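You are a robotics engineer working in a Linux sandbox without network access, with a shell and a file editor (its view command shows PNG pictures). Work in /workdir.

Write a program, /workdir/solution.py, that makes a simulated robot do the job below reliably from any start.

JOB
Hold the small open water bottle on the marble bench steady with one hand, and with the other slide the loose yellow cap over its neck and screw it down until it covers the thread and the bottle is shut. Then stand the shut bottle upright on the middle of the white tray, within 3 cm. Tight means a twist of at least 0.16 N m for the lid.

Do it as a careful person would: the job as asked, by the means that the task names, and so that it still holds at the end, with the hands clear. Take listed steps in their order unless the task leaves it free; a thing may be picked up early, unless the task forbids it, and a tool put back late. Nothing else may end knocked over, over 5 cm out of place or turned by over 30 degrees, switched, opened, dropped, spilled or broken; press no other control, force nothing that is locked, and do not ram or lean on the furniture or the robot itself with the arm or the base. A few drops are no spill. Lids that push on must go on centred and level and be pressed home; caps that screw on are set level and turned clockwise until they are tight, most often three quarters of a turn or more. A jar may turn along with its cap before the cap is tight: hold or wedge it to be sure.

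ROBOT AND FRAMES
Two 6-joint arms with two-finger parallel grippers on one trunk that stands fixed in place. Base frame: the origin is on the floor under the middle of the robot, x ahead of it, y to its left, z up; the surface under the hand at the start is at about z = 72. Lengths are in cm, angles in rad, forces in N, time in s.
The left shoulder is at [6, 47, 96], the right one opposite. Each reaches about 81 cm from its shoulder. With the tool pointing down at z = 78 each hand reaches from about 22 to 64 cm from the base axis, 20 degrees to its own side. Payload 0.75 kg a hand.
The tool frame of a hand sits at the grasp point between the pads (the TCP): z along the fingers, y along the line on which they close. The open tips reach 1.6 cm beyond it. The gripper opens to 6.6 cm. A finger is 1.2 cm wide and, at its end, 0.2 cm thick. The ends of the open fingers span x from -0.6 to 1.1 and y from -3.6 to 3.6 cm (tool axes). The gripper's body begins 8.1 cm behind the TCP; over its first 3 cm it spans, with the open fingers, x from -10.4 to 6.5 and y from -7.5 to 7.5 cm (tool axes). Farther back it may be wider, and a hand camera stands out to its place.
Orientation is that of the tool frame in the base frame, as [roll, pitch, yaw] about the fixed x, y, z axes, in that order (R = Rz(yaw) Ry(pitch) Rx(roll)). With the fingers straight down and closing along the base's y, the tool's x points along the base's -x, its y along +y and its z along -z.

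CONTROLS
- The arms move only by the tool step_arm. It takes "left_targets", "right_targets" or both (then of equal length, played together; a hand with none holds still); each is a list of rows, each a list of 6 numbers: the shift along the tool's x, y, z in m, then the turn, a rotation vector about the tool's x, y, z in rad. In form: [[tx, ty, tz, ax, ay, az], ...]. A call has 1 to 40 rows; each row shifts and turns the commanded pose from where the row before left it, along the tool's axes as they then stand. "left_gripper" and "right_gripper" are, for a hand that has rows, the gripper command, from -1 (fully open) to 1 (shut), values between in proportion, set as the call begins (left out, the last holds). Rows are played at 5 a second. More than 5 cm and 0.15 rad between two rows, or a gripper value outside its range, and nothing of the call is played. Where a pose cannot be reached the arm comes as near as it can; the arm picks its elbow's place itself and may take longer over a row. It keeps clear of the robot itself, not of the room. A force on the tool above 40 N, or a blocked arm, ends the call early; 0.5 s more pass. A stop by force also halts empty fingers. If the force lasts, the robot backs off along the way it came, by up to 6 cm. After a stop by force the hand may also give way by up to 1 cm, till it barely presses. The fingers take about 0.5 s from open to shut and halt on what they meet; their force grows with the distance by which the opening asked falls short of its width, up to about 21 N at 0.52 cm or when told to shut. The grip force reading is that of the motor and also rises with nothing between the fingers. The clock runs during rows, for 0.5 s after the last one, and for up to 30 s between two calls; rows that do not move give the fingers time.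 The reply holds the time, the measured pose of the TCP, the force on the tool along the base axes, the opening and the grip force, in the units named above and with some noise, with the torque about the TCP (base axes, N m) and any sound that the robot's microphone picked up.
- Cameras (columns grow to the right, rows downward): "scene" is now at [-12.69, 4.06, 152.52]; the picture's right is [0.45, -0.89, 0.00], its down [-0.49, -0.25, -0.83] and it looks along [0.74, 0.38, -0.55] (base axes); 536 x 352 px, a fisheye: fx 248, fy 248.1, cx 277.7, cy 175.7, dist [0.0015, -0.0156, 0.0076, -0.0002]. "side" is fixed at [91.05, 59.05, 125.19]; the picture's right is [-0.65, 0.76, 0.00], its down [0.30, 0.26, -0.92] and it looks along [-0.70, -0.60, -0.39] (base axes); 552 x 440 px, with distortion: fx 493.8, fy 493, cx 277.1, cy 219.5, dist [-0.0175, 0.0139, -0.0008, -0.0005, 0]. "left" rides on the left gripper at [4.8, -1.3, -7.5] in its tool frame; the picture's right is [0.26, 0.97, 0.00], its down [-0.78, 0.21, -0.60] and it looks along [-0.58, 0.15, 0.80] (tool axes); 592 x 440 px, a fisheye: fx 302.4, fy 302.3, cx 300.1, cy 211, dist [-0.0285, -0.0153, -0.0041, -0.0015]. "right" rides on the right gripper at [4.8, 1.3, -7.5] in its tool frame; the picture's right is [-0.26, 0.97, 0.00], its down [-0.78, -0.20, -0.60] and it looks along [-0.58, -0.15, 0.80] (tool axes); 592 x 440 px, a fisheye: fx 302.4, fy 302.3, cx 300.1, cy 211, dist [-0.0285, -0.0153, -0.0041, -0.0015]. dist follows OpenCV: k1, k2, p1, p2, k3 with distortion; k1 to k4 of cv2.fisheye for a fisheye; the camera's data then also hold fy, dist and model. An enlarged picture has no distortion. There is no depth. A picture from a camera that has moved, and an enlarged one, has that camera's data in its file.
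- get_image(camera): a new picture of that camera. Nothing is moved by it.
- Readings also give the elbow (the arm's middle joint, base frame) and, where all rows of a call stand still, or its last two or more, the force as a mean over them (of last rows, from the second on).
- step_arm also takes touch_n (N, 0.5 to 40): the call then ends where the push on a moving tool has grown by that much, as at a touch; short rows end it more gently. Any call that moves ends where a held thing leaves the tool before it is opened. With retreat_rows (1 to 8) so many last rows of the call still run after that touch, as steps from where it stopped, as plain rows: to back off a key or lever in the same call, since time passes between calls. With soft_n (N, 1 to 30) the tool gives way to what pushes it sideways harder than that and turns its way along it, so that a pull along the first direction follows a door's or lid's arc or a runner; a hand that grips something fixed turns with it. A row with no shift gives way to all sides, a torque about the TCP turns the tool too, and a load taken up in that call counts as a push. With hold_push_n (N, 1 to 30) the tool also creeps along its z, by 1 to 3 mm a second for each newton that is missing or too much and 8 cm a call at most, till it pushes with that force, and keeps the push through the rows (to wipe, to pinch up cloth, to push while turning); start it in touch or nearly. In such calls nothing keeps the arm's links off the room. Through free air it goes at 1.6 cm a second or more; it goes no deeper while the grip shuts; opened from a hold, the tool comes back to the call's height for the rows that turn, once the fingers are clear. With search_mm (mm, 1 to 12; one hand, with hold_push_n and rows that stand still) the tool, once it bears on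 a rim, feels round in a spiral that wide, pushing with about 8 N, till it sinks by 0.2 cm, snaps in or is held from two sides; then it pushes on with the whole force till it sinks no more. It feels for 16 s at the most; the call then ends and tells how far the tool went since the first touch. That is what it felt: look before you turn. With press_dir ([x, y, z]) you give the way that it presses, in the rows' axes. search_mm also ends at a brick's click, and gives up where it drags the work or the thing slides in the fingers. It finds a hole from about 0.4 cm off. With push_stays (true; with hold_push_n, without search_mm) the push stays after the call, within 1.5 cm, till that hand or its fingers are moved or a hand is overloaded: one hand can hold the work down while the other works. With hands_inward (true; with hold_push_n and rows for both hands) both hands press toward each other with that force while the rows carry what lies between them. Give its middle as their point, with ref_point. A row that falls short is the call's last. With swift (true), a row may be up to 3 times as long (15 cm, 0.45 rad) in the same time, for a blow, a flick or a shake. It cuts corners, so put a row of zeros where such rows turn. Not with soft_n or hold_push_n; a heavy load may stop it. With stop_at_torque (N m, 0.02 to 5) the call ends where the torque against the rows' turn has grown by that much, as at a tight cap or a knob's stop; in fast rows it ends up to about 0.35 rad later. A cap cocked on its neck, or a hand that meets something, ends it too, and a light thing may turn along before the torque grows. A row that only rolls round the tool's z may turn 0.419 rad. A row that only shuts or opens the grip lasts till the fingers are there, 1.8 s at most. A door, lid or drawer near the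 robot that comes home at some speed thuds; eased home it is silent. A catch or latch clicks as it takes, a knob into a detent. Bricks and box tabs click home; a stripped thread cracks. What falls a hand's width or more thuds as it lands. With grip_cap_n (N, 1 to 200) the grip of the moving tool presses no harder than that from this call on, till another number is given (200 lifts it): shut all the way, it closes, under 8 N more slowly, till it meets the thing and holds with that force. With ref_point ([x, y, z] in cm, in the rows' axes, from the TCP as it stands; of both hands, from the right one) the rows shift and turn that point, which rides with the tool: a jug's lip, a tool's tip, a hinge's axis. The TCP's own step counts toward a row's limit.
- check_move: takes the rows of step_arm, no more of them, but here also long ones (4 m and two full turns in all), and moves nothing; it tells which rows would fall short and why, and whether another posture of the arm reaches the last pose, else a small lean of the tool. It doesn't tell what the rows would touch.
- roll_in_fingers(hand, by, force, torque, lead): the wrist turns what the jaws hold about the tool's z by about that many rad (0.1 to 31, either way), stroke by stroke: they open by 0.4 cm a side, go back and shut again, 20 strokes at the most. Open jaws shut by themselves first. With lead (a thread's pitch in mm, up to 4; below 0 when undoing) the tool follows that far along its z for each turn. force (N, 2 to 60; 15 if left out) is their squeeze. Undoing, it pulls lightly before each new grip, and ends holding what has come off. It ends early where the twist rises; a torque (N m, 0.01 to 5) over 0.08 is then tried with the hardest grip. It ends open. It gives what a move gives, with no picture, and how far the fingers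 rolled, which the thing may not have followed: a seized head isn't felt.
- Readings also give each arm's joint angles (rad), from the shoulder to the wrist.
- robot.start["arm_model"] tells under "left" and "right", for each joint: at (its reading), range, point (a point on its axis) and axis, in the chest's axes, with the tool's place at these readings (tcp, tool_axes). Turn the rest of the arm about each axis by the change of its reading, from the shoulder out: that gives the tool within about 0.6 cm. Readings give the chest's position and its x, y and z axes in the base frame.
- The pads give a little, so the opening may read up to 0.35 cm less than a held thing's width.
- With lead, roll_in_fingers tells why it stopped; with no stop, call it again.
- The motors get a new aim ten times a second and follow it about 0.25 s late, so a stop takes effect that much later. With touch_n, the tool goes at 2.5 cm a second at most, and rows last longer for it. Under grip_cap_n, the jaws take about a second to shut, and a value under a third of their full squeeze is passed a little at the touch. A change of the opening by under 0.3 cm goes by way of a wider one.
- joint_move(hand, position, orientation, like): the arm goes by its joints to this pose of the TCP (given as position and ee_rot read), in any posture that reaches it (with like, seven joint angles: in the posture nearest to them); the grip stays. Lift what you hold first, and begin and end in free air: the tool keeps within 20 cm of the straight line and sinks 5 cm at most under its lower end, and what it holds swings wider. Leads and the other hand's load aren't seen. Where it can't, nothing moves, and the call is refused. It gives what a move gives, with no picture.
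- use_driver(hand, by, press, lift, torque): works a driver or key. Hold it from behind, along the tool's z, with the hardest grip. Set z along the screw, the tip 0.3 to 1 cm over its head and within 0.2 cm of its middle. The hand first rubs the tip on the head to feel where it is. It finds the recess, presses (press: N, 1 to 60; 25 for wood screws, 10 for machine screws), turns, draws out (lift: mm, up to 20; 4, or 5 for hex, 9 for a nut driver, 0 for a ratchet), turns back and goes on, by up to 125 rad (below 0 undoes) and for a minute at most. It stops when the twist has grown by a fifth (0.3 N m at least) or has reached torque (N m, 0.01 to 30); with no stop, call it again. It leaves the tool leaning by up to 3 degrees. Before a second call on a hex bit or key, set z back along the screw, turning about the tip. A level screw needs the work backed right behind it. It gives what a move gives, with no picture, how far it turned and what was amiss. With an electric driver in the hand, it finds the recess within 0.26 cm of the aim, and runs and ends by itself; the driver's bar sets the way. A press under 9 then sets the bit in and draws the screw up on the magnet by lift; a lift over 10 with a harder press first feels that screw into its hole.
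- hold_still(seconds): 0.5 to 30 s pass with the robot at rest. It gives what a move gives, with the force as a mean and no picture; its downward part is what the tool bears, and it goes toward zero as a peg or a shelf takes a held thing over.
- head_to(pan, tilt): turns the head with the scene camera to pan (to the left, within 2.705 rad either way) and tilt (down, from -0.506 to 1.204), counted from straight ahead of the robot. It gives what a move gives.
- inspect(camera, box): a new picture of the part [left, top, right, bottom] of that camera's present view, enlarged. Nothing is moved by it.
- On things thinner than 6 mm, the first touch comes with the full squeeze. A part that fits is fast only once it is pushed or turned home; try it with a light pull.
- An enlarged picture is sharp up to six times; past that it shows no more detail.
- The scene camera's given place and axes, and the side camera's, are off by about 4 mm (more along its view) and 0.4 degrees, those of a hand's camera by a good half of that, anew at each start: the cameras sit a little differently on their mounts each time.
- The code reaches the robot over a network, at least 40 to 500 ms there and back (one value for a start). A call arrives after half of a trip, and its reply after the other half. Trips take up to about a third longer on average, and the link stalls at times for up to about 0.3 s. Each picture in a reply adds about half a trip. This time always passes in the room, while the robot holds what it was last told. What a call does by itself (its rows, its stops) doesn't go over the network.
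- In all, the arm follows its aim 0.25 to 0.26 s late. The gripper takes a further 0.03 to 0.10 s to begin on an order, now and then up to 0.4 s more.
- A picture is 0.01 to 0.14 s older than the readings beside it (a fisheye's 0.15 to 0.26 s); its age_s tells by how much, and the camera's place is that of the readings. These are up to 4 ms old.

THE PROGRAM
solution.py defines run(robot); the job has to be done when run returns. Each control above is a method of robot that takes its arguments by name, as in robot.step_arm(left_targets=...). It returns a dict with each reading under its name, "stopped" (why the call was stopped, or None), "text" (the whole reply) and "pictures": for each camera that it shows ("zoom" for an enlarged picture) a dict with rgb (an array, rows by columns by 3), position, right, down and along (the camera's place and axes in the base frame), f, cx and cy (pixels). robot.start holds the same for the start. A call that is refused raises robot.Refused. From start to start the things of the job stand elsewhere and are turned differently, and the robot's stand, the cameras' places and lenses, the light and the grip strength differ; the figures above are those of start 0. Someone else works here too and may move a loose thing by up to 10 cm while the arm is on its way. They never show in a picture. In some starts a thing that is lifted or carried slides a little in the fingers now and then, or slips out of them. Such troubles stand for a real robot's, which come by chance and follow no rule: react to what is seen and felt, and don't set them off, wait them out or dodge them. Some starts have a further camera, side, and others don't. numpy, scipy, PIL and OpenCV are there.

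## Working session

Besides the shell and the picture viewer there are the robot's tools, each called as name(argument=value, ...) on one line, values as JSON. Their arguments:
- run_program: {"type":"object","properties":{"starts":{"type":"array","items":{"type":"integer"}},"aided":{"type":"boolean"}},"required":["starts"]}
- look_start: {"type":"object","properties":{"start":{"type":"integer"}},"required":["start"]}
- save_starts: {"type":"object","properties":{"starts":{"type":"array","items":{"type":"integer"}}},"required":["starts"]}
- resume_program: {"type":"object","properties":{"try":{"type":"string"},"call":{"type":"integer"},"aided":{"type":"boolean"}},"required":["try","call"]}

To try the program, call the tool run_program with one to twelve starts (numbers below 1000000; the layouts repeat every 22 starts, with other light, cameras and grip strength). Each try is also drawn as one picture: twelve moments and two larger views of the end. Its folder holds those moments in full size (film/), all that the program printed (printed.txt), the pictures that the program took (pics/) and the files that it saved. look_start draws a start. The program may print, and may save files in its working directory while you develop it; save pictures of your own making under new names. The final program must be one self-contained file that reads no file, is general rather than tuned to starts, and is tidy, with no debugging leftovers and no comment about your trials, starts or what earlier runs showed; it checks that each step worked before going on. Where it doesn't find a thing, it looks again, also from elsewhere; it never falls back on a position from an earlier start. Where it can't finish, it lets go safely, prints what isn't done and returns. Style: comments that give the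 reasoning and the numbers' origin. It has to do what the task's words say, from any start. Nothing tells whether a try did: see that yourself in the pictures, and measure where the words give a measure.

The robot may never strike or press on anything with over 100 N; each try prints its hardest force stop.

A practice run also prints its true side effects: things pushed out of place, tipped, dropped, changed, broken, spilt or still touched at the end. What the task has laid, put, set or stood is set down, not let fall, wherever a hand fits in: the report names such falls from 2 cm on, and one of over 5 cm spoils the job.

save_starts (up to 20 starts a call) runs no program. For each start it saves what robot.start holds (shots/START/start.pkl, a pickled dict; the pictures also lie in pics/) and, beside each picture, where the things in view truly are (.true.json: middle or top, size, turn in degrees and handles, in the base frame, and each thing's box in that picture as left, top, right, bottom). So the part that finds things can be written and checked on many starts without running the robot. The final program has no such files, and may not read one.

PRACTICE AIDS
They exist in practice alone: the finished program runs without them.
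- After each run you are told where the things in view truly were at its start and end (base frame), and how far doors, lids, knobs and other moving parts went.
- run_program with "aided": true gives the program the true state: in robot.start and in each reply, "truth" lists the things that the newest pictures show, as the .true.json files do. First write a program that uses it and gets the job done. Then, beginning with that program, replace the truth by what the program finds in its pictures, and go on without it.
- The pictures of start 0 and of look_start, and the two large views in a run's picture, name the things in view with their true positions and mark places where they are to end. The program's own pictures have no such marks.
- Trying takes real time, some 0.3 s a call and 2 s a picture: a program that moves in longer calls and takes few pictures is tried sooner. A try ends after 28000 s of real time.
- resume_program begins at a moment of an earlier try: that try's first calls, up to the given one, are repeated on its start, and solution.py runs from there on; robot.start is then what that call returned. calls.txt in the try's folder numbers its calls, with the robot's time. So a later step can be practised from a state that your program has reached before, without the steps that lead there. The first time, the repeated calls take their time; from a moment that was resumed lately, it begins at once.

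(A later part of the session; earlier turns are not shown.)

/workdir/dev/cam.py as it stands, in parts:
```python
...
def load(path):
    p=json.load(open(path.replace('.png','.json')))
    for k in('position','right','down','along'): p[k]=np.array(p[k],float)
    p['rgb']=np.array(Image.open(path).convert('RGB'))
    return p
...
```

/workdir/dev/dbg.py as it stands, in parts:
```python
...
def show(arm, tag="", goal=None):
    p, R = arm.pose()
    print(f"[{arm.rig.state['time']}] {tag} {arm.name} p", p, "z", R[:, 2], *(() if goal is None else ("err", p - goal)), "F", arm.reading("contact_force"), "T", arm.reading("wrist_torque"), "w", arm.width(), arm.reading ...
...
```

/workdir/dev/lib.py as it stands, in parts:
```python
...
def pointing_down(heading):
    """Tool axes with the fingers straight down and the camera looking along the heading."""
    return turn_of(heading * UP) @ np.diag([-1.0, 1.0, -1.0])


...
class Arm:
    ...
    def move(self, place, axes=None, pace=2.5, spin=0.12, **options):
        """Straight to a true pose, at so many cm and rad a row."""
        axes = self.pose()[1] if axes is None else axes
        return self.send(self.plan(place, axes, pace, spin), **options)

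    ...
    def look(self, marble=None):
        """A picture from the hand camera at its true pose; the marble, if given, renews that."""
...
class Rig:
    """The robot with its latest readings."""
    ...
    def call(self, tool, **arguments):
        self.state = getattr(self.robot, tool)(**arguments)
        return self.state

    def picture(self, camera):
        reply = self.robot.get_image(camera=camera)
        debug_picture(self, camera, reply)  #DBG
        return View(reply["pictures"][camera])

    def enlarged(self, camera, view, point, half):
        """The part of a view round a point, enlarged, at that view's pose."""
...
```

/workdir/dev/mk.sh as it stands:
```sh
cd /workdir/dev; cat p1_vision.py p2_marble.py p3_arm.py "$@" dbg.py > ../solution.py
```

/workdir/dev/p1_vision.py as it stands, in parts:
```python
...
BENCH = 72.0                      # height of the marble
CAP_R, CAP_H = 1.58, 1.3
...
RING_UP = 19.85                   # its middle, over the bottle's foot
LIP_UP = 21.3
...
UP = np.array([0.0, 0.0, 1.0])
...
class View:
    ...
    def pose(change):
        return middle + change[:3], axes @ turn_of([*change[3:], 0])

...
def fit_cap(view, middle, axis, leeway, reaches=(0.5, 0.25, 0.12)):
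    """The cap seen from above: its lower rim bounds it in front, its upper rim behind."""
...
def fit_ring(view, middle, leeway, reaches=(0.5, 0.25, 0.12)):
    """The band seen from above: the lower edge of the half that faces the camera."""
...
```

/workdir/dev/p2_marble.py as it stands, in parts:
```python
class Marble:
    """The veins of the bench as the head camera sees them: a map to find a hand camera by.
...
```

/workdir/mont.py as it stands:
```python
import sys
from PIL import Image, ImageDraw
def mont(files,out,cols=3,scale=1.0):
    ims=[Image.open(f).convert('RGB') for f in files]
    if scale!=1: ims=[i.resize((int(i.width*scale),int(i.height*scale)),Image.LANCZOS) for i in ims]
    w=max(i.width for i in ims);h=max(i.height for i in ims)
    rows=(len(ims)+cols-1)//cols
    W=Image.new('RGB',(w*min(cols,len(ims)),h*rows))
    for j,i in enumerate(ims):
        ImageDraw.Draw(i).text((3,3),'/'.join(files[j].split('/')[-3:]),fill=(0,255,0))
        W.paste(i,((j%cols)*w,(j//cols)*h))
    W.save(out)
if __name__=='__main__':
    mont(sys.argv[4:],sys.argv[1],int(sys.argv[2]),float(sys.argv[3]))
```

```bash
cd /workdir; cat dev/p2_marble.py; cat dev/p3_arm.py; cat dev/dbg.py; cat dev/e5.py
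```

```text
class Marble:
    """The veins of the bench as the head camera sees them: a map to find a hand camera by.

    The arms' readings are off by degrees, the head camera only by tenths of one. So a hand
    picture is laid flat on the bench and its pose is changed till the veins meet the map's.
    """

    CELL = 0.15
    XS, YS = np.arange(18, 85, CELL), np.arange(-66, 48, CELL)

    def __init__(self, views):
        self.grid = np.stack(np.broadcast_arrays(self.XS[:, None], self.YS, BENCH), -1)
        veins, seen = zip(*map(self.veins, views))
        self.map = sum(veins) / np.maximum(sum(seen), 1)

    def veins(self, view):
        """Fine contrast of the marble seen from above, and where marble is seen at all."""
        rgb = cv2.GaussianBlur(view.colours(self.grid), (0, 0), 1.0) + 1
        share, light = blue_share(rgb), rgb.sum(2)
        seen = (share > 0.38) & (share < 0.74) & (light > 120)
        seen = cv2.erode(seen.astype(np.uint8), np.ones((5, 5), np.uint8)).astype(np.float32)
        grey = np.log(rgb[..., 1] + rgb[..., 2]) * seen
        smooth = cv2.GaussianBlur(grey, (0, 0), 6) / (cv2.GaussianBlur(seen, (0, 0), 6) + 1e-6)
        return np.clip((grey - smooth) * seen, -0.06, 0.06), seen   # clipped: shadows' edges

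    def matches(self, view, half, reach):
        """Pairs of places: a patch of the picture, and where the map has that patch."""
        veins, seen = self.veins(view)
        pairs = []
        for i in range(half, len(self.XS) - half, half):
            for j in range(half, len(self.YS) - half, half):
                box = np.s_[i - half:i + half, j - half:j + half]
                if seen[box].mean() < 0.8:
                    continue
                top, left = max(i - half - reach, 0), max(j - half - reach, 0)
                area = self.map[top:i + half + reach, left:j + half + reach]
                fit = cv2.matchTemplate(area, veins[box], cv2.TM_CCORR)
                a, b = np.unravel_index(fit.argmax(), fit.shape)
                if not (0 < a < fit.shape[0] - 1 and 0 < b < fit.shape[1] - 1):
                    continue
                full = np.linalg.norm(veins[box]) * np.linalg.norm(area[a:a + 2 * half, b:b + 2 * half])
                if fit[a, b] > 0.45 * full:
                    slip = [top + a + half - i + peak_offset(*fit[a - 1:a + 2, b]),
                            left + b + half - j + peak_offset(*fit[a, b - 1:b + 2]), 0]
                    pairs.append((self.grid[i, j], self.grid[i, j] + self.CELL * np.array(slip)))
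        return np.array(pairs)

    def locate(self, view):
        """Puts the view at its true pose. False, with the view unchanged, if it can't."""
        place, axes = view.place, view.axes
        change = np.zeros(6)
        for half, reach, slack in ((24, 44, 3.0), (16, 8, 1.2), (16, 4, 0.8)):   # in cells
            pairs = self.matches(view, half, reach)
            if len(pairs) < 12:
                break
            rays = (pairs[:, 0] - view.place) @ view.axes

            def misses(change):
                eye, way = place + change[3:], rays @ (turn_of(change[:3]) @ axes).T
                hit = eye + way * ((BENCH - eye[2]) / way[:, 2])[:, None]
                return (hit - pairs[:, 1])[:, :2] / self.CELL

            for scale in (10 * slack, 3 * slack, slack):
                change = least_squares(lambda c: np.r_[misses(c).ravel(), c[:3] * 10, c[3:]],
                                       change, loss="cauchy", f_scale=scale).x
            view.place, view.axes = place + change[3:], turn_of(change[:3]) @ axes
        else:
            good = np.linalg.norm(misses(change), axis=1) < 1.5
            self.last = (int(good.sum()), len(good))  #DBG
            if good.sum() >= 50 and good.mean() > 0.5:
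                return True
        view.place, view.axes = place, axes
        return False


# ---------------------------------------------------------------- arms

FREE = [0, 1, 3, 4, 5, 6]    # the readings list seven joints, of which the third is fixed
# Friction holds each joint this far (rad) behind its command, whichever way it last went.
PLAY = np.array([3.0, 15.0, 7.5, 2.5, 3.5, 3.5]) / 1000
OPEN, SHUT, SPAN = -1.0, 1.0, 6.6


def pointing_down(heading):
    """Tool axes with the fingers straight down and the camera looking along the heading."""
    return turn_of(heading * UP) @ np.diag([-1.0, 1.0, -1.0])


def pointing_out(heading, dip=0.0):
    """Tool axes with the fingers along the heading, closing level, the camera below."""
    return turn_of(heading * UP) @ turn_of([0, dip - np.pi / 2, 0]) @ pointing_down(0)


def opening(width):
    return 1 - 2 * width / SPAN


class Arm:
    """One arm, moved in true coordinates.

    It keeps three things: the pose last commanded (rows count from there), where each joint
    stands in its friction band, and how far the true hand lies from the pose that is read.
    """

    def __init__(self, rig, name):
        self.rig, self.name = rig, name
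        model, chest = rig.robot.start["arm_model"][name], rig.robot.start["chest position"]
        self.rest = np.array(model["at"])[FREE]
        self.limits = np.array(model["range"])[FREE].T
        self.points = np.array(model["point"])[FREE] + chest
        self.hinges = unit(np.array(model["axis"])[FREE])
        self.rest_place = np.array(model["tcp"]) + chest
        self.rest_axes = Rotation.from_matrix(np.array(model["tool_axes"]).T).as_matrix()
        self.shoulder = self.points[1]
        self.shift, self.twist = np.zeros(3), np.eye(3)
        self.forget_command()

    def reading(self, what):
        return np.array(self.rig.state[f"{self.name}_{what}"])

    def read_pose(self):
        return self.reading("position"), Rotation.from_euler("xyz", self.reading("ee_rot")).as_matrix()

    def pose(self):
        place, axes = self.read_pose()
        return place + self.shift, self.twist @ axes

    def width(self):
        return float(self.reading("grip_width"))

    def forward(self, joints):
        """The tool's place and axes at these joint angles, and the Jacobian."""
        turn, offset, hinges, points = np.eye(3), np.zeros(3), [], []
        for hinge, point, angle in zip(self.hinges, self.points, joints - self.rest):
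            hinges.append(turn @ hinge)
            points.append(turn @ point + offset)
            step = turn_of(hinge * angle)
            offset, turn = offset + turn @ (point - step @ point), turn @ step
        place = turn @ self.rest_place + offset
        jacobian = np.c_[np.cross(hinges, place - np.array(points)), hinges].T
        return place, turn @ self.rest_axes, jacobian

    def inverse(self, place, axes, joints):
        """The joint angles near the given ones that reach a pose, or None."""
        weight = np.array([1, 1, 1, 30, 30, 30])     # 1 rad counts as 30 cm
        for _ in range(50):
            at, turned, jacobian = self.forward(joints)
            miss = weight * np.r_[place - at, vector_of(axes @ turned.T)]
            if np.linalg.norm(miss) < 2e-3:
                return joints
            jacobian = weight[:, None] * jacobian
            step = np.linalg.solve(jacobian.T @ jacobian + 0.05 * np.eye(6), jacobian.T @ miss)
            joints = np.clip(joints + step * min(1, 0.3 / np.abs(step).max()), *self.limits)
        return None

    def joints(self):
        """From the tool's pose where that works, since it is read more finely than the joints."""
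        coarse = self.reading("joint angles")[FREE]
        fine = self.inverse(*self.read_pose(), coarse)
        return coarse if fine is None else fine

    def forget_command(self):
        self.command, self.play = self.joints(), np.zeros(6)

    def plan(self, place, axes, pace, spin):
        """Joint commands along the straight way to a true pose, each led by its friction."""
        start_place, start_axes = self.read_pose()
        shift, turn = place - self.shift - start_place, vector_of(self.twist.T @ axes @ start_axes.T)
        count = int(np.clip(np.ceil(max(np.linalg.norm(shift) / pace, np.linalg.norm(turn) / spin)), 1, 38))
        joints = turned_at = self.joints()
        base, play, commands = self.command - self.play - joints, self.play, []
        for part in np.arange(1, count + 1) / count:
            joints = self.inverse(start_place + part * shift, turn_of(part * turn) @ start_axes, joints)
            if joints is None:
                raise Trouble(f"the {self.name} hand cannot reach {np.round(place)}")
            moves = np.abs(joints - turned_at) > 0.0007
            play = np.where(moves, PLAY * np.sign(joints - turned_at), play)
            turned_at = np.where(moves, joints, turned_at)
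            commands.append(base + joints + play)
        return commands

    def rows(self, commands):
        poses = [self.forward(joints)[:2] for joints in [self.command, *commands]]
        return [[*map(float, (p1 - p0) @ a0 / 100), *map(float, vector_of(a0.T @ a1))]
                for (p0, a0), (p1, a1) in zip(poses, poses[1:])]

    def send(self, commands, grip=None, **options):
        """Plays joint commands. True if they ran to their end."""
        before = self.joints()
        options[f"{self.name}_targets"] = self.rows(commands) + [[0.0] * 6]
        if grip is not None:
            options[f"{self.name}_gripper"] = grip
        reply = self.rig.call("step_arm", **options)
        if reply["stopped"] or "out of reach" in reply["text"]:
            print("EARLY", self.name, reply["stopped"], [l for l in reply["text"].split("\n") if "reach" in l])  #DBG
            self.forget_command()
            return False
        self.play = np.clip(self.play + commands[-1] - self.command - (self.joints() - before), -PLAY, PLAY)
        self.command = commands[-1]
        return True

    def move(self, place, axes=None, pace=2.5, spin=0.12, **options):
        """Straight to a true pose, at so many cm and rad a row."""
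        axes = self.pose()[1] if axes is None else axes
        return self.send(self.plan(place, axes, pace, spin), **options)

    def settle(self, place, axes, within=0.06, tries=5):
        """Repeats a move till the readings show the hand there."""
        for _ in range(tries):
            at, turned = self.pose()
            if np.linalg.norm(place - at) < within and np.linalg.norm(vector_of(axes @ turned.T)) < 0.01:
                break
            self.move(place, axes, pace=1.0)

    def grip(self, value, rows=3, **options):
        self.send([self.command] * rows, grip=value, **options)
        return self.width()

    def swing(self, place, axes, like):
        """By the joints to a true pose; for changes of posture, in free air."""
        place, axes = place - self.shift, self.twist.T @ axes
        joints = self.inverse(place, axes, np.array(like, float))
        if joints is None:
            raise Trouble(f"the {self.name} hand cannot reach {np.round(place)}")
        before = self.joints()
        self.rig.call("joint_move", hand=self.name, position=place.tolist(),
                      orientation=Rotation.from_matrix(axes).as_euler("xyz").tolist(),
                      like=np.insert(joints, 2, 0).tolist())
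        self.command, self.play = joints, PLAY * np.sign(joints - before)

    def look(self, marble=None):
        """A picture from the hand camera at its true pose; the marble, if given, renews that."""
        view = self.rig.picture(self.name)
        read_place, read_axes = view.place, view.axes
        tool = self.read_pose()[0]
        view.place = tool + self.shift + self.twist @ (read_place - tool)
        view.axes = self.twist @ read_axes
        view.located = marble is not None and marble.locate(view)
        if view.located:
            self.twist = view.axes @ read_axes.T
            self.shift = view.place + self.twist @ (tool - read_place) - tool
        if marble is not None: print("  look", self.name, view.located, getattr(marble, "last", None), "shift", self.shift, "twist", np.degrees(vector_of(self.twist)))  #DBG
        return view


class Trouble(Exception):
    """A step cannot be done."""


class Rig:
    """The robot with its latest readings."""

    def __init__(self, robot):
        self.robot, self.state = robot, robot.start
        self.left, self.right = Arm(self, "left"), Arm(self, "right")

    def call(self, tool, **arguments):
        self.state = getattr(self.robot, tool)(**arguments)
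        return self.state

    def picture(self, camera):
        reply = self.robot.get_image(camera=camera)
        debug_picture(self, camera, reply)  #DBG
        return View(reply["pictures"][camera])

    def enlarged(self, camera, view, point, half):
        """The part of a view round a point, enlarged, at that view's pose."""
        size = np.array(view.rgb.shape[1::-1])
        middle = np.clip(np.round(view.pixels(np.array(point, float))), half, size - half)
        box = [int(edge) for edge in (*(middle - half), *(middle + half))]
        reply = self.robot.inspect(camera=camera, box=box)
        debug_picture(self, "zoom", reply)  #DBG
        zoom = View(reply["pictures"]["zoom"])
        zoom.place, zoom.axes = view.place, view.axes
        return zoom


import pickle, os
np.set_printoptions(precision=2, suppress=True, linewidth=200)
def debug_picture(rig, camera, reply):
    if reply.get("truth"): rig.truth = {**getattr(rig, "truth", {}), **{t["name"]: t for t in reply["truth"]}}
def truth(rig):
    T = {**getattr(rig, "truth", {}), **{t["name"]: t for t in rig.state.get("truth", [])}}
    return " ".join(f"{n[:5]} {T[n]['centre']} yaw {T[n]['yaw']} tilt {T[n]['tilt']};" for n in ("still water bottle", "lid") if n in T)
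def show(arm, tag="", goal=None):
    p, R = arm.pose()
    print(f"[{arm.rig.state['time']}] {tag} {arm.name} p", p, "z", R[:, 2], *(() if goal is None else ("err", p - goal)), "F", arm.reading("contact_force"), "T", arm.reading("wrist_torque"), "w", arm.width(), arm.reading("gripper_force"), truth(arm.rig))
def extra(reply):
    print("   >>", reply["stopped"], [l for l in reply["text"].split("\n") if not l.startswith(("left_", "right_", "time", "chest", "head"))])
FITS=[]
def debug_fit(view, model, edges):
    im = cv2.resize(view.rgb.astype(np.uint8), None, fx=2, fy=2)
    for p in edges: cv2.circle(im, tuple(int(round(v*2+.5)) for v in p), 2, (255, 0, 0), -1)
    for p in model: cv2.circle(im, tuple(int(round(v*2+.5)) for v in p), 1, (0, 0, 255), -1)
    FITS.append(im)
    if os.path.basename(os.getcwd()) != "dev": cv2.imwrite(f"fit{len(FITS):02d}.jpg", im[..., ::-1])
def run(robot):
    rig=Rig(robot);L,R=rig.left,rig.right
    R.move(np.array([28,-42,110.]),pointing_down(0),pace=4);L.move(np.array([22,42,110.]),pointing_down(0),pace=4)
    rig.call('head_to',pan=0,tilt=0.85)
    wide=rig.picture('scene')
    zs=[rig.enlarged('scene',wide,[45,y,72],90) for y in(25,-25)];marble=Marble(zs)
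    cap=find_cap(zs[1]);print('cap',cap)
    g=bottle_guesses(wide)[0];ring=find_ring(rig.enlarged('scene',wide,g+13*UP,40));print('ring',ring)
    d=unit((ring-L.shoulder)*[1,1,0]);hd=np.arctan2(d[1],d[0])
    L.swing(ring-16*d+2*UP,pointing_out(hd,0.35),[-hd,0.2,2.2,0,-0.8,0]);show(L)
    L.look(marble)
    tg=ring-13*d-1.0*UP;L.move(tg,pointing_out(hd,0.15));show(L,'',tg);L.look(marble)
    tg=ring-2.4*UP;L.move(tg-6*d,pointing_out(hd));L.move(tg,pointing_out(hd),pace=1.5);L.settle(tg,pointing_out(hd),0.12);show(L,'',tg)
    L.grip(SHUT,rows=7,grip_cap_n=6);show(L,'soft',tg)
    L.grip(SHUT,rows=3,grip_cap_n=200);show(L,'full',tg)
    A=pointing_down(0)
    R.move(cap+[0,-3,18],A,pace=4);v=R.look(marble);cap=find_cap(v);print('cap',cap)
    R.move(cap+[0,0,6],A);v=R.look(marble);cap=find_cap(v);print('cap',cap)
    tg=np.r_[cap[:2],BENCH+1.6+0.15]
    R.move(tg+1.5*UP,A,pace=1);R.settle(tg+1.5*UP,A);show(R,'above',tg);v=R.look(marble);print(find_cap(v))
    R.move(tg,A,pace=0.5);show(R,'down',tg);R.settle(tg,A,0.1);show(R,'down',tg);R.look(marble)
    R.grip(SHUT,rows=4);show(R,'shut',tg)
    v=R.look(marble)
    R.move(tg+4*UP,A,pace=1);show(R,'up');v=R.look(marble);rig.enlarged('right',v,R.pose()[0]-1*UP,90)
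    hov=ring+(LIP_UP-RING_UP+1.6+0.15)*UP
    R.move(np.r_[tg[:2],hov[2]+4],A);show(R,'up')
    R.move(hov+3*UP,A);show(R,'over',hov);v=R.look(marble);rig.enlarged('right',v,ring+2*UP,110)
    R.move(hov+0.8*UP,A,pace=1);R.settle(hov+0.8*UP,A);show(R,'over',hov);v=R.look(marble);rig.enlarged('right',v,ring+2*UP,110)
    v=L.look();rig.enlarged('left',v,ring+2*UP,90)
    v=rig.picture('side');rig.enlarged('side',v,ring+3*UP,40)
    rig.enlarged('scene',wide,ring+2*UP,40)
    pickle.dump(dict(ring=ring,hov=hov,map=marble.map,start=robot.start,arms={a.name:{k:v for k,v in a.__dict__.items() if k!='rig'} for a in(L,R)}),open('state.pkl','wb'))
```

```bash
cd /workdir; cat runs/009_start7/printed.txt; cat runs/009_start7/calls.txt | cut -c1-200; ls runs/009_start7 runs/009_start7/pics; cat shots/7/pics/*scene.true.json 2>/dev/null | head -80; ls shots/7 shots/7/pics
```

```text
cap [ 39.89 -24.7   72.65]
ring [42.16 -9.35 91.85]
[11.7]  left p [33.59  4.16 93.71] z [ 0.51 -0.79 -0.35] F [ 2.8 -1.4  7.8] T [ 0.32  0.13 -0.03] w 6.61 0.0 still [41.1, -9.4, 82.6] yaw -122.0 tilt 0; lid [39.0, -25.0, 72.6] yaw -90.0 tilt 0;
  look left True (168, 207) shift [1.12 0.51 0.18] twist [-2.63  2.36  2.05]
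[14.1]  left p [35.19  1.7  90.97] z [ 0.54 -0.83 -0.15] err [0.05 0.11 0.12] F [-5.7  9.4  8.1] T [0.27 0.29 0.07] w 6.61 0.1 still [41.1, -9.4, 82.6] yaw -122.0 tilt 0; lid [39.0, -25.0, 72.6] yaw -90.0 tilt 0;
  look left True (62, 85) shift [1.36 0.51 0.05] twist [-2.64  2.4   1.9 ]
[24.1]  left p [42.03 -9.35 89.61] z [ 0.54 -0.84  0.  ] err [-0.13  0.    0.16] F [  9.6 -13.8 -12.6] T [-0.29 -0.22 -0.13] w 6.61 0.1 still [41.1, -9.4, 82.6] yaw -122.0 tilt 0; lid [39.0, -25.0, 72.6] yaw -90.0 tilt 0;
[28.4] soft left p [42.02 -9.35 89.59] z [ 0.54 -0.84 -0.  ] err [-0.14  0.    0.14] F [ 4.7 -8.  -4.5] T [-0.33 -0.22 -0.03] w 3.51 4.9 still [41.0, -9.5, 82.7] yaw -122.0 tilt 1; lid [39.0, -25.0, 72.6] yaw -90.0 tilt 0;
[30.0] full left p [42.04 -9.32 89.65] z [ 0.54 -0.84 -0.  ] err [-0.12  0.03  0.2 ] F [ 6.9 -9.9 -2.3] T [ 0.37  0.15 -0.06] w 3.31 24.7 still [41.0, -9.5, 82.7] yaw -122.0 tilt 1; lid [39.0, -25.0, 72.6] yaw -90.0 tilt 0;
  look right True (310, 321) shift [0.63 0.45 0.14] twist [ 1.14  0.49 -1.34]
cap [ 40.02 -24.72  72.65]
  look right True (224, 232) shift [0.74 0.38 0.1 ] twist [ 0.79  0.43 -1.63]
cap [ 40.02 -24.78  72.65]
[43.7] above right p [ 40.17 -24.61  75.54] z [ 0.01  0.01 -1.  ] err [0.15 0.16 1.79] F [-8.7 -6.6  2.9] T [ 0.15 -0.28  0.1 ] w 6.61 0.0 still [40.8, -9.5, 82.7] yaw -123.0 tilt 1; lid [39.0, -25.0, 72.6] yaw -90.0 tilt 0;
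  look right True (197, 204) shift [0.77 0.32 0.08] twist [ 0.72  0.39 -1.67]
[ 40.03 -24.8   72.65]
[46.5] down right p [ 40.08 -24.58  73.94] z [ 0.01  0.   -1.  ] err [0.06 0.19 0.19] F [-7.2 -5.   5.6] T [-0.11  0.05  0.02] w 6.61 0.2 still [40.8, -9.5, 82.7] yaw -123.0 tilt 1; lid [39.0, -25.0, 72.6] yaw -90.0 tilt 0;
[52.3] down right p [ 40.14 -24.85  73.69] z [ 0.  0. -1.] err [ 0.12 -0.08 -0.06] F [11.6  6.8 -5.5] T [-0.26  0.34 -0.08] w 6.61 0.1 still [40.8, -9.5, 82.7] yaw -123.0 tilt 1; lid [39.0, -25.0, 72.6] yaw -90.0 tilt 0;
  look right True (164, 176) shift [0.79 0.33 0.09] twist [ 0.64  0.38 -1.7 ]
[55.4] shut right p [ 40.08 -24.87  73.73] z [ 0. -0. -1.] err [ 0.06 -0.1  -0.02] F [ 4.6  1.6 -0.6] T [ 0.02 -0.05  0.  ] w 3.04 26.8 still [40.8, -9.5, 82.7] yaw -123.0 tilt 0; lid [38.9, -25.3, 72.7] yaw -90.0 tilt 0;
  look right True (114, 127) shift [0.77 0.36 0.08] twist [ 0.64  0.38 -1.75]
[58.1] up right p [ 40.1  -24.78  77.5 ] z [-0. -0. -1.] F [ 0.5  2.1 -7.6] T [-0.12  0.06  0.05] w 3.04 26.4 still [40.8, -9.5, 82.7] yaw -123.0 tilt 0; lid [39.0, -25.2, 76.5] yaw -90.0 tilt 1;
  look right True (141, 146) shift [0.72 0.37 0.05] twist [ 0.76  0.46 -1.67]
[62.1] up right p [ 40.17 -24.74  99.1 ] z [ 0.  0. -1.] F [ 0.6 -0.1 -8.8] T [ 0.11 -0.35 -0.01] w 3.04 27.3 still [40.8, -9.4, 82.7] yaw -123.0 tilt 0; lid [39.0, -25.0, 98.2] yaw -89.0 tilt 0;
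[64.5] over right p [42.32 -9.42 98.37] z [ 0.01  0.01 -1.  ] err [ 0.16 -0.07  3.32] F [-15.5 -16.5  -7.5] T [ 0.35 -0.2   0.05] w 3.04 26.7 still [40.8, -9.4, 82.7] yaw -123.0 tilt 0; lid [41.1, -9.8, 97.4] yaw -89.0 tilt 0;
  look right True (332, 350) shift [0.7  0.37 0.07] twist [ 0.89  0.95 -0.82]
[73.7] over right p [42.17 -9.44 96.08] z [ 0.    0.01 -1.  ] err [ 0.01 -0.09  1.03] F [1.9 1.8 4.2] T [-0.36  0.19  0.05] w 3.04 27.2 still [40.8, -9.4, 82.7] yaw -123.0 tilt 0; lid [41.0, -9.8, 95.1] yaw -90.0 tilt 0;
  look right True (328, 338) shift [0.73 0.37 0.07] twist [ 0.88  0.96 -0.9 ]
1 2.1 s step_arm
2 4.9 s step_arm
3 6.3 s head_to
4 6.7 s get_image
5 7.0 s inspect
6 7.4 s inspect
7 8.0 s inspect
8 11.7 s joint_move
9 12.0 s get_image
10 14.1 s step_arm
11 14.3 s get_image
12 16.4 s step_arm
13 18.2 s step_arm
14 19.3 s step_arm
15 20.5 s step_arm
16 21.7 s step_arm
17 22.9 s step_arm
18 24.1 s step_arm
19 28.4 s step_arm
20 30.0 s step_arm
21 32.3 s step_arm
22 32.6 s get_image
23 35.2 s step_arm
24 35.5 s get_image
25 37.9 s step_arm
26 39.0 s step_arm
27 40.2 s step_arm
28 41.4 s step_arm
29 42.5 s step_arm
30 43.7 s step_arm
31 44.0 s get_image
32 46.5 s step_arm
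33 47.6 s step_arm
34 48.8 s step_arm
35 50.0 s step_arm
36 51.1 s step_arm
37 52.3 s step_arm
38 52.5 s get_image
39 55.4 s step_arm
40 55.6 s get_image
41 58.1 s step_arm
42 58.4 s get_image
43 59.2 s inspect
44 62.1 s step_arm
45 64.5 s step_arm
46 64.8 s get_image
47 65.9 s inspect
48 67.8 s step_arm
49 69.0 s step_arm
50 70.2 s step_arm
51 71.4 s step_arm
52 72.6 s step_arm
53 73.7 s step_arm
54 74.0 s get_image
55 75.2 s inspect
56 75.7 s get_image
57 76.0 s inspect
58 76.4 s get_image
59 76.8 s inspect
60 77.2 s inspect
runs/009_start7:
calls.txt
film
film.png
pics
printed.txt
solution.py
state.pkl

runs/009_start7/pics:
000_left.json
000_left.png
000_right.json
000_right.png
000_scene.json
000_scene.png
000_side.json
000_side.png
005_scene.json
005_scene.png
006_zoom.json
006_zoom.png
007_zoom.json
007_zoom.png
008_zoom.json
008_zoom.png
011_left.json
011_left.png
013_left.json
013_left.png
027_right.json
027_right.png
030_right.json
030_right.png
038_right.json
038_right.png
047_right.json
047_right.png
049_right.json
049_right.png
052_right.json
052_right.png
053_zoom.json
053_zoom.png
057_right.json
057_right.png
058_zoom.json
058_zoom.png
066_right.json
066_right.png
067_zoom.json
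067_zoom.png
068_left.json
068_left.png
070_zoom.json
070_zoom.png
071_side.json
071_side.png
072_zoom.json
072_zoom.png
073_zoom.json
073_zoom.png
{"time_s": 0.0, "things": [{"name": "still water bottle", "centre": [41.1, -9.4, 82.6], "size": [6.4, 6.4, 21.3], "yaw": -122.0, "tilt": 0, "foot_top_z": [72.0, 93.3], "box": [343, 117, 372, 163]}, {"name": "white tray", "centre": [44.9, 16.5, 72.9], "size": [23.1, 29.7, 1.9], "yaw": -127.0, "tilt": 0, "foot_top_z": [72.0, 73.9], "box": [244, 99, 335, 167]}, {"name": "lid", "centre": [39.0, -25.0, 72.6], "size": [3.2, 3.2, 1.3], "yaw": -90.0, "tilt": 0, "foot_top_z": [72.0, 73.3], "box": [384, 168, 392, 177]}]}shots/7:
pics
start.pkl

shots/7/pics:
000_left.json
000_left.png
000_left.true.json
000_right.json
000_right.png
000_right.true.json
000_scene.json
000_scene.png
000_scene.true.json
000_side.json
000_side.png
000_side.true.json
```

View /workdir/runs/009_start7/film.png

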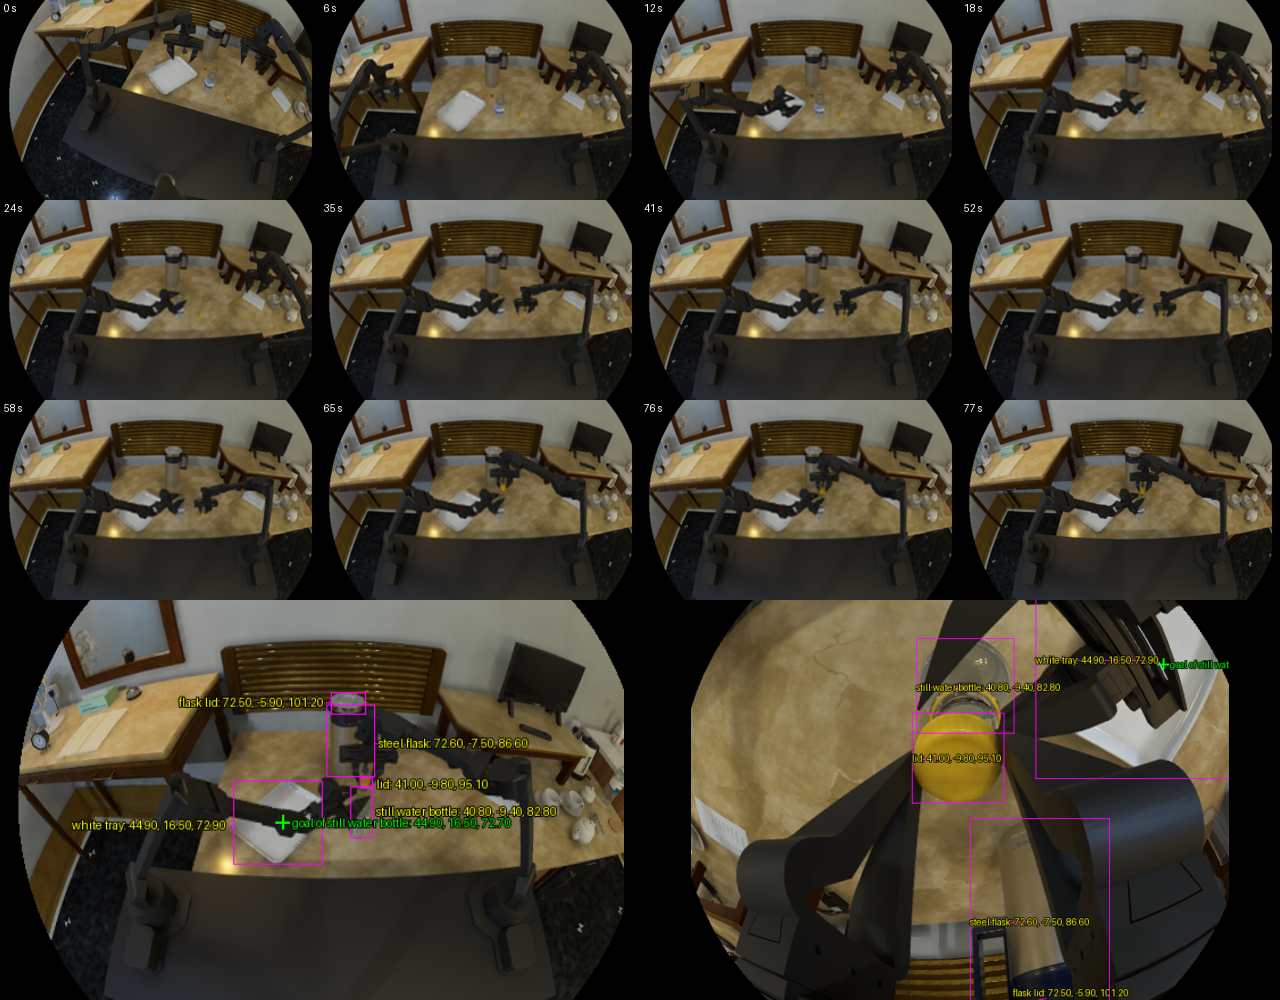

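```bash
cd /workdir; cat dev/t3.py; cat > dev/res.py <<'EOF'
class Proxy:
    def __init__(s,robot,start): s.r=robot; s.start=start
    def __getattr__(s,n): return getattr(s.r,n)
def restore(robot,path):
    S=pickle.load(open(path,'rb'))
    rig=Rig(Proxy(robot,S['start']))
    rig.call('hold_still',seconds=0.5)
    for a in(rig.left,rig.right): a.__dict__.update(S['arms'][a.name])
    m=Marble.__new__(Marble);m.grid=np.stack(np.broadcast_arrays(m.XS[:,None],m.YS,BENCH),-1);m.map=S['map']
    return rig,m,S
EOF
cat > dev/e6.py <<'EOF'
def run(robot):
    rig,marble,S=restore(robot,'/workdir/runs/009_start7/state.pkl');L,R=rig.left,rig.right
    ring=S['ring'];A=pointing_down(0)
    def measure():
        nonlocal ring
        v=R.look();z=rig.enlarged('right',v,ring+2*UP,110)
        p,ax=R.pose()
        cap,axis,s1=fit_cap(z,p+1.13*ax[:,2],-ax[:,2],(0.3,0.3,0.3,0.05))
        ring2,s2=fit_ring(z,ring,(0.5,0.5,0.2))
        print('cap',cap,axis,s1,'ring',ring2,s2,'off',cap-ring2,'cap in tool',(cap-p)@ax)
        if s2>0.5: ring=ring2
        return cap
    for k in range(3):
        cap=measure();show(R)
        goal=ring+(LIP_UP-RING_UP+CAP_H/2+0.4)*UP
        if np.linalg.norm((goal-cap)[:2])<0.06: break
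        R.move(R.pose()[0]+goal-cap,A,pace=0.5)
    show(R)
    for k in range(8):
        p=R.pose()[0]
        R.move(p-0.25*UP,A,pace=0.25);show(R,'down');measure()
    v=L.look();rig.enlarged('left',v,ring+2*UP,90)
    v=rig.picture('side');rig.enlarged('side',v,ring+3*UP,40)
EOF
sh dev/mk.sh res.py e6.py
```

```text
from lib import *
import cam,glob
d='../runs/009_start7/pics/'
st=pickle.load(open('../runs/009_start7/state.pkl','rb'))
m=Marble.__new__(Marble);m.grid=np.stack(np.broadcast_arrays(m.XS[:, None], m.YS, BENCH), -1);m.map=st['map']
for a,b,tcp in(('057_right','058_zoom',[42.32,-9.42,98.37]),('066_right','067_zoom',[42.17,-9.44,96.08])):
    v=View(cam.load(d+a+'.png'));print(m.locate(v));z=View(cam.load(d+b+'.png'));z.place,z.axes=v.place,v.axes
    for w in(v,z):
        c,ax,sh=fit_cap(w,np.array(tcp)-1.1*UP,UP,(.5,.5,.3,.1));print('cap',c,np.degrees(ax[:2]),sh)
        r,sh=fit_ring(w,st['ring'],(.5,.5,.3));print('ring',r,sh,c-r)
cv2.imwrite('/tmp/m.png',np.vstack([np.hstack(FITS[2:4]),np.hstack(FITS[6:8])])[200:-200:,:,::-1][::1])
```

resume_program(try="009_start7", call=60, aided=true)

```text
start 7: the program ran to its end; ended at 100 s after 34 calls; force stops 0; side effects: water bottle is still touched; water bottle/cap is still touched; picture: runs/010_start7/film.png
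truly, at the start (base frame, cm): still water bottle middle [41.1, -9.4, 82.6], turned -122.0 degrees; white tray middle [44.9, 16.5, 72.9], turned -127.0 degrees; lid middle [39.0, -25.0, 72.6], turned -90.0 degrees
truly, at the end (base frame, cm): still water bottle middle [40.8, -9.4, 82.7], turned -124.0 degrees; white tray middle [44.9, 16.5, 72.9], turned -127.0 degrees; lid middle [40.7, -9.4, 93.3], turned -90.0 degrees; steel flask middle [72.6, -7.5, 86.6], turned -87.0 degrees; flask lid middle [72.5, -5.9, 101.2], turned -87.0 degrees
truly, parts that move: left low cupboard door turns from 0 (shut) to 108 (open) degrees: 0 at the start, 0 to 0 on the way, 0 at the end
833333333333333 off [ 0.01 -0.01  2.18] cap in tool [ 0.05 -0.17  1.15]
[84.9] down right p [41.96 -9.05 94.97] z [-0. -0. -1.] F [3.7 2.4 5.3] T [-0.27  0.26  0.01] w 3.04 27.0 still [40.8, -9.4, 82.8] yaw -123.0 tilt 0; lid [40.8, -9.4, 94.0] yaw -90.0 tilt 1;
cap [41.87 -9.26 93.8 ] [0.01 0.01 1.  ] 0.9193548387096774 ring [41.9  -9.23 91.96] 0.9 off [-0.03 -0.03  1.84] cap in tool [ 0.08 -0.2   1.17]
[87.5] down right p [41.92 -8.98 94.27] z [ 0. -0. -1.] F [15.6 17.   3.5] T [-0.25  0.4  -0.01] w 3.04 27.2 still [40.7, -9.5, 82.7] yaw -124.0 tilt 0; lid [40.7, -9.4, 93.3] yaw -90.0 tilt 0;
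cap [41.86 -9.21 93.11] [0.   0.01 1.  ] 0.8387096774193549 ring [42.04 -9.32 92.05] 0.6666666666666666 off [-0.18  0.12  1.06] cap in tool [ 0.06 -0.23  1.16]
[89.5] down right p [41.87 -9.02 94.27] z [ 0.01  0.   -1.  ] F [ 0.8  0.  -1.8] T [ 0.13 -0.31 -0.03] w 3.04 26.9 still [40.7, -9.5, 82.7] yaw -124.0 tilt 0; lid [40.7, -9.4, 93.3] yaw -90.0 tilt 0;
cap [41.79 -9.25 93.1 ] [-0.  0.  1.] 0.8387096774193549 ring [41.97 -9.36 92.11] 0.75 off [-0.17  0.11  0.99] cap in tool [ 0.08 -0.23  1.17]
[91.5] down right p [41.88 -9.02 94.27] z [ 0.  0. -1.] F [-13.5 -15.   -3.4] T [ 0.24 -0.36 -0.07] w 3.04 27.2 still [40.7, -9.5, 82.7] yaw -124.0 tilt 0; lid [40.7, -9.4, 93.3] yaw -90.0 tilt 0;
cap [41.82 -9.23 93.1 ] [0.   0.01 1.  ] 0.8387096774193549 ring [41.97 -9.34 92.17] 0.8 off [-0.15  0.11  0.93] cap in tool [ 0.06 -0.22  1.17]
[93.6] down right p [41.93 -8.99 94.26] z [ 0.  0. -1.] F [ 7.6  7.9 15.6] T [-0.53  0.37  0.05] w 3.04 26.9 still [40.7, -9.4, 82.7] yaw -124.0 tilt 0; lid [40.7, -9.4, 93.3] yaw -90.0 tilt 0;
cap [41.87 -9.2  93.09] [0. 0. 1.] 0.7903225806451613 ring [42.   -9.3  92.22] 0.7833333333333333 off [-0.13  0.1   0.86] cap in tool [ 0.06 -0.21  1.17]
[95.6] down right p [41.94 -8.98 94.26] z [ 0.  0. -1.] F [ 3.2  3.2 13.4] T [-0.31  0.1  -0.11] w 3.04 27.2 still [40.8, -9.4, 82.7] yaw -124.0 tilt 0; lid [40.7, -9.4, 93.3] yaw -89.0 tilt 0;
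cap [41.87 -9.21 93.09] [0. 0. 1.] 0.8225806451612904 ring [42.   -9.3  92.27] 0.7666666666666667 off [-0.12  0.09  0.82] cap in tool [ 0.07 -0.23  1.16]
[97.7] down right p [41.95 -8.98 94.26] z [ 0.01  0.   -1.  ] F [11.3  9.3 18.9] T [-0.28  0.56  0.03] w 3.04 26.7 still [40.8, -9.4, 82.7] yaw -124.0 tilt 0; lid [40.7, -9.4, 93.3] yaw -90.0 tilt 0;
cap [41.91 -9.18 93.06] [-0.  0.  1.] 0.8225806451612904 ring [42.02 -9.27 92.3 ] 0.7666666666666667 off [-0.11  0.09  0.76] cap in tool [ 0.05 -0.21  1.19]
```

```bash
cd /workdir; cat runs/010_start7/printed.txt; ls runs/010_start7 runs/010_start7/pics | tr '\n' ' '; cd runs/010_start7; python ../../mont.py /tmp/m.png 3 0.5 fit01.jpg fit02.jpg fit08.jpg fit11.jpg fit12.jpg $(ls pics/*zoom.png | tail -2)
```

```text
cap [42.12 -9.61 94.86] [-0.  0.  1.] 0.9354838709677419 ring [41.92 -9.21 91.89] 1.0 off [ 0.2  -0.39  2.97] cap in tool [ 0.05 -0.21  1.15]
[78.6]  right p [42.17 -9.4  96.01] z [ 0.  0. -1.] F [ 0.6 -0.3  2.4] T [-0.27  0.12  0.03] w 3.04 27.0 still [40.8, -9.4, 82.8] yaw -123.0 tilt 0; lid [41.0, -9.8, 95.1] yaw -90.0 tilt 0;
cap [41.92 -9.23 94.49] [0. 0. 1.] 0.9193548387096774 ring [41.9  -9.2  91.92] 1.0 off [ 0.03 -0.03  2.56] cap in tool [ 0.06 -0.19  1.16]
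[80.8]  right p [41.99 -9.04 95.65] z [ 0.  0. -1.] F [-12.  -15.1  -2.7] T [-0.3  0.2  0. ] w 3.04 26.6 still [40.8, -9.4, 82.8] yaw -123.0 tilt 0; lid [40.8, -9.5, 94.7] yaw -90.0 tilt 0;
[80.8]  right p [41.99 -9.04 95.65] z [ 0.  0. -1.] F [-12.  -15.1  -2.7] T [-0.3  0.2  0. ] w 3.04 26.6 still [40.8, -9.4, 82.8] yaw -123.0 tilt 0; lid [40.8, -9.5, 94.7] yaw -90.0 tilt 0;
[82.8] down right p [41.98 -9.04 95.29] z [-0. -0. -1.] F [-1.2 -2.9  2.2] T [ 0.27 -0.27  0.03] w 3.04 27.5 still [40.8, -9.4, 82.8] yaw -123.0 tilt 0; lid [40.8, -9.4, 94.3] yaw -90.0 tilt 1;
cap [41.93 -9.21 94.14] [0.   0.01 1.  ] 0.9032258064516129 ring [41.92 -9.19 91.96] 0.9833333333333333 off [ 0.01 -0.01  2.18] cap in tool [ 0.05 -0.17  1.15]
[84.9] down right p [41.96 -9.05 94.97] z [-0. -0. -1.] F [3.7 2.4 5.3] T [-0.27  0.26  0.01] w 3.04 27.0 still [40.8, -9.4, 82.8] yaw -123.0 tilt 0; lid [40.8, -9.4, 94.0] yaw -90.0 tilt 1;
cap [41.87 -9.26 93.8 ] [0.01 0.01 1.  ] 0.9193548387096774 ring [41.9  -9.23 91.96] 0.9 off [-0.03 -0.03  1.84] cap in tool [ 0.08 -0.2   1.17]
[87.5] down right p [41.92 -8.98 94.27] z [ 0. -0. -1.] F [15.6 17.   3.5] T [-0.25  0.4  -0.01] w 3.04 27.2 still [40.7, -9.5, 82.7] yaw -124.0 tilt 0; lid [40.7, -9.4, 93.3] yaw -90.0 tilt 0;
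cap [41.86 -9.21 93.11] [0.   0.01 1.  ] 0.8387096774193549 ring [42.04 -9.32 92.05] 0.6666666666666666 off [-0.18  0.12  1.06] cap in tool [ 0.06 -0.23  1.16]
[89.5] down right p [41.87 -9.02 94.27] z [ 0.01  0.   -1.  ] F [ 0.8  0.  -1.8] T [ 0.13 -0.31 -0.03] w 3.04 26.9 still [40.7, -9.5, 82.7] yaw -124.0 tilt 0; lid [40.7, -9.4, 93.3] yaw -90.0 tilt 0;
cap [41.79 -9.25 93.1 ] [-0.  0.  1.] 0.8387096774193549 ring [41.97 -9.36 92.11] 0.75 off [-0.17  0.11  0.99] cap in tool [ 0.08 -0.23  1.17]
[91.5] down right p [41.88 -9.02 94.27] z [ 0.  0. -1.] F [-13.5 -15.   -3.4] T [ 0.24 -0.36 -0.07] w 3.04 27.2 still [40.7, -9.5, 82.7] yaw -124.0 tilt 0; lid [40.7, -9.4, 93.3] yaw -90.0 tilt 0;
cap [41.82 -9.23 93.1 ] [0.   0.01 1.  ] 0.8387096774193549 ring [41.97 -9.34 92.17] 0.8 off [-0.15  0.11  0.93] cap in tool [ 0.06 -0.22  1.17]
[93.6] down right p [41.93 -8.99 94.26] z [ 0.  0. -1.] F [ 7.6  7.9 15.6] T [-0.53  0.37  0.05] w 3.04 26.9 still [40.7, -9.4, 82.7] yaw -124.0 tilt 0; lid [40.7, -9.4, 93.3] yaw -90.0 tilt 0;
cap [41.87 -9.2  93.09] [0. 0. 1.] 0.7903225806451613 ring [42.   -9.3  92.22] 0.7833333333333333 off [-0.13  0.1   0.86] cap in tool [ 0.06 -0.21  1.17]
[95.6] down right p [41.94 -8.98 94.26] z [ 0.  0. -1.] F [ 3.2  3.2 13.4] T [-0.31  0.1  -0.11] w 3.04 27.2 still [40.8, -9.4, 82.7] yaw -124.0 tilt 0; lid [40.7, -9.4, 93.3] yaw -89.0 tilt 0;
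cap [41.87 -9.21 93.09] [0. 0. 1.] 0.8225806451612904 ring [42.   -9.3  92.27] 0.7666666666666667 off [-0.12  0.09  0.82] cap in tool [ 0.07 -0.23  1.16]
[97.7] down right p [41.95 -8.98 94.26] z [ 0.01  0.   -1.  ] F [11.3  9.3 18.9] T [-0.28  0.56  0.03] w 3.04 26.7 still [40.8, -9.4, 82.7] yaw -124.0 tilt 0; lid [40.7, -9.4, 93.3] yaw -90.0 tilt 0;
cap [41.91 -9.18 93.06] [-0.  0.  1.] 0.8225806451612904 ring [42.02 -9.27 92.3 ] 0.7666666666666667 off [-0.11  0.09  0.76] cap in tool [ 0.05 -0.21  1.19]
runs/010_start7: calls.txt film film.png fit01.jpg fit02.jpg fit03.jpg fit04.jpg fit05.jpg fit06.jpg fit07.jpg fit08.jpg fit09.jpg fit10.jpg fit11.jpg fit12.jpg fit13.jpg fit14.jpg fit15.jpg fit16.jpg fit17.jpg fit18.jpg fit19.jpg fit20.jpg pics printed.txt solution.py  runs/010_start7/pics: 074_zoom.json 074_zoom.png 076_right.json 076_right.png 077_zoom.json 077_zoom.png 080_right.json 080_right.png 081_zoom.json 081_zoom.png 083_right.json 083_right.png 084_zoom.json 084_zoom.png 086_right.json 086_right.png 087_zoom.json 087_zoom.png 090_right.json 090_right.png 091_zoom.json 091_zoom.png 093_right.json 093_right.png 094_zoom.json 094_zoom.png 096_right.json 096_right.png 097_zoom.json 097_zoom.png 100_right.json 100_right.png 101_zoom.json 101_zoom.png 103_right.json 103_right.png 104_zoom.json 104_zoom.png 106_right.json 106_right.png 107_zoom.json 107_zoom.png 108_left.json 108_left.png 110_zoom.json 110_zoom.png 111_side.json 111_side.png 112_zoom.json 112_zoom.png 
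```

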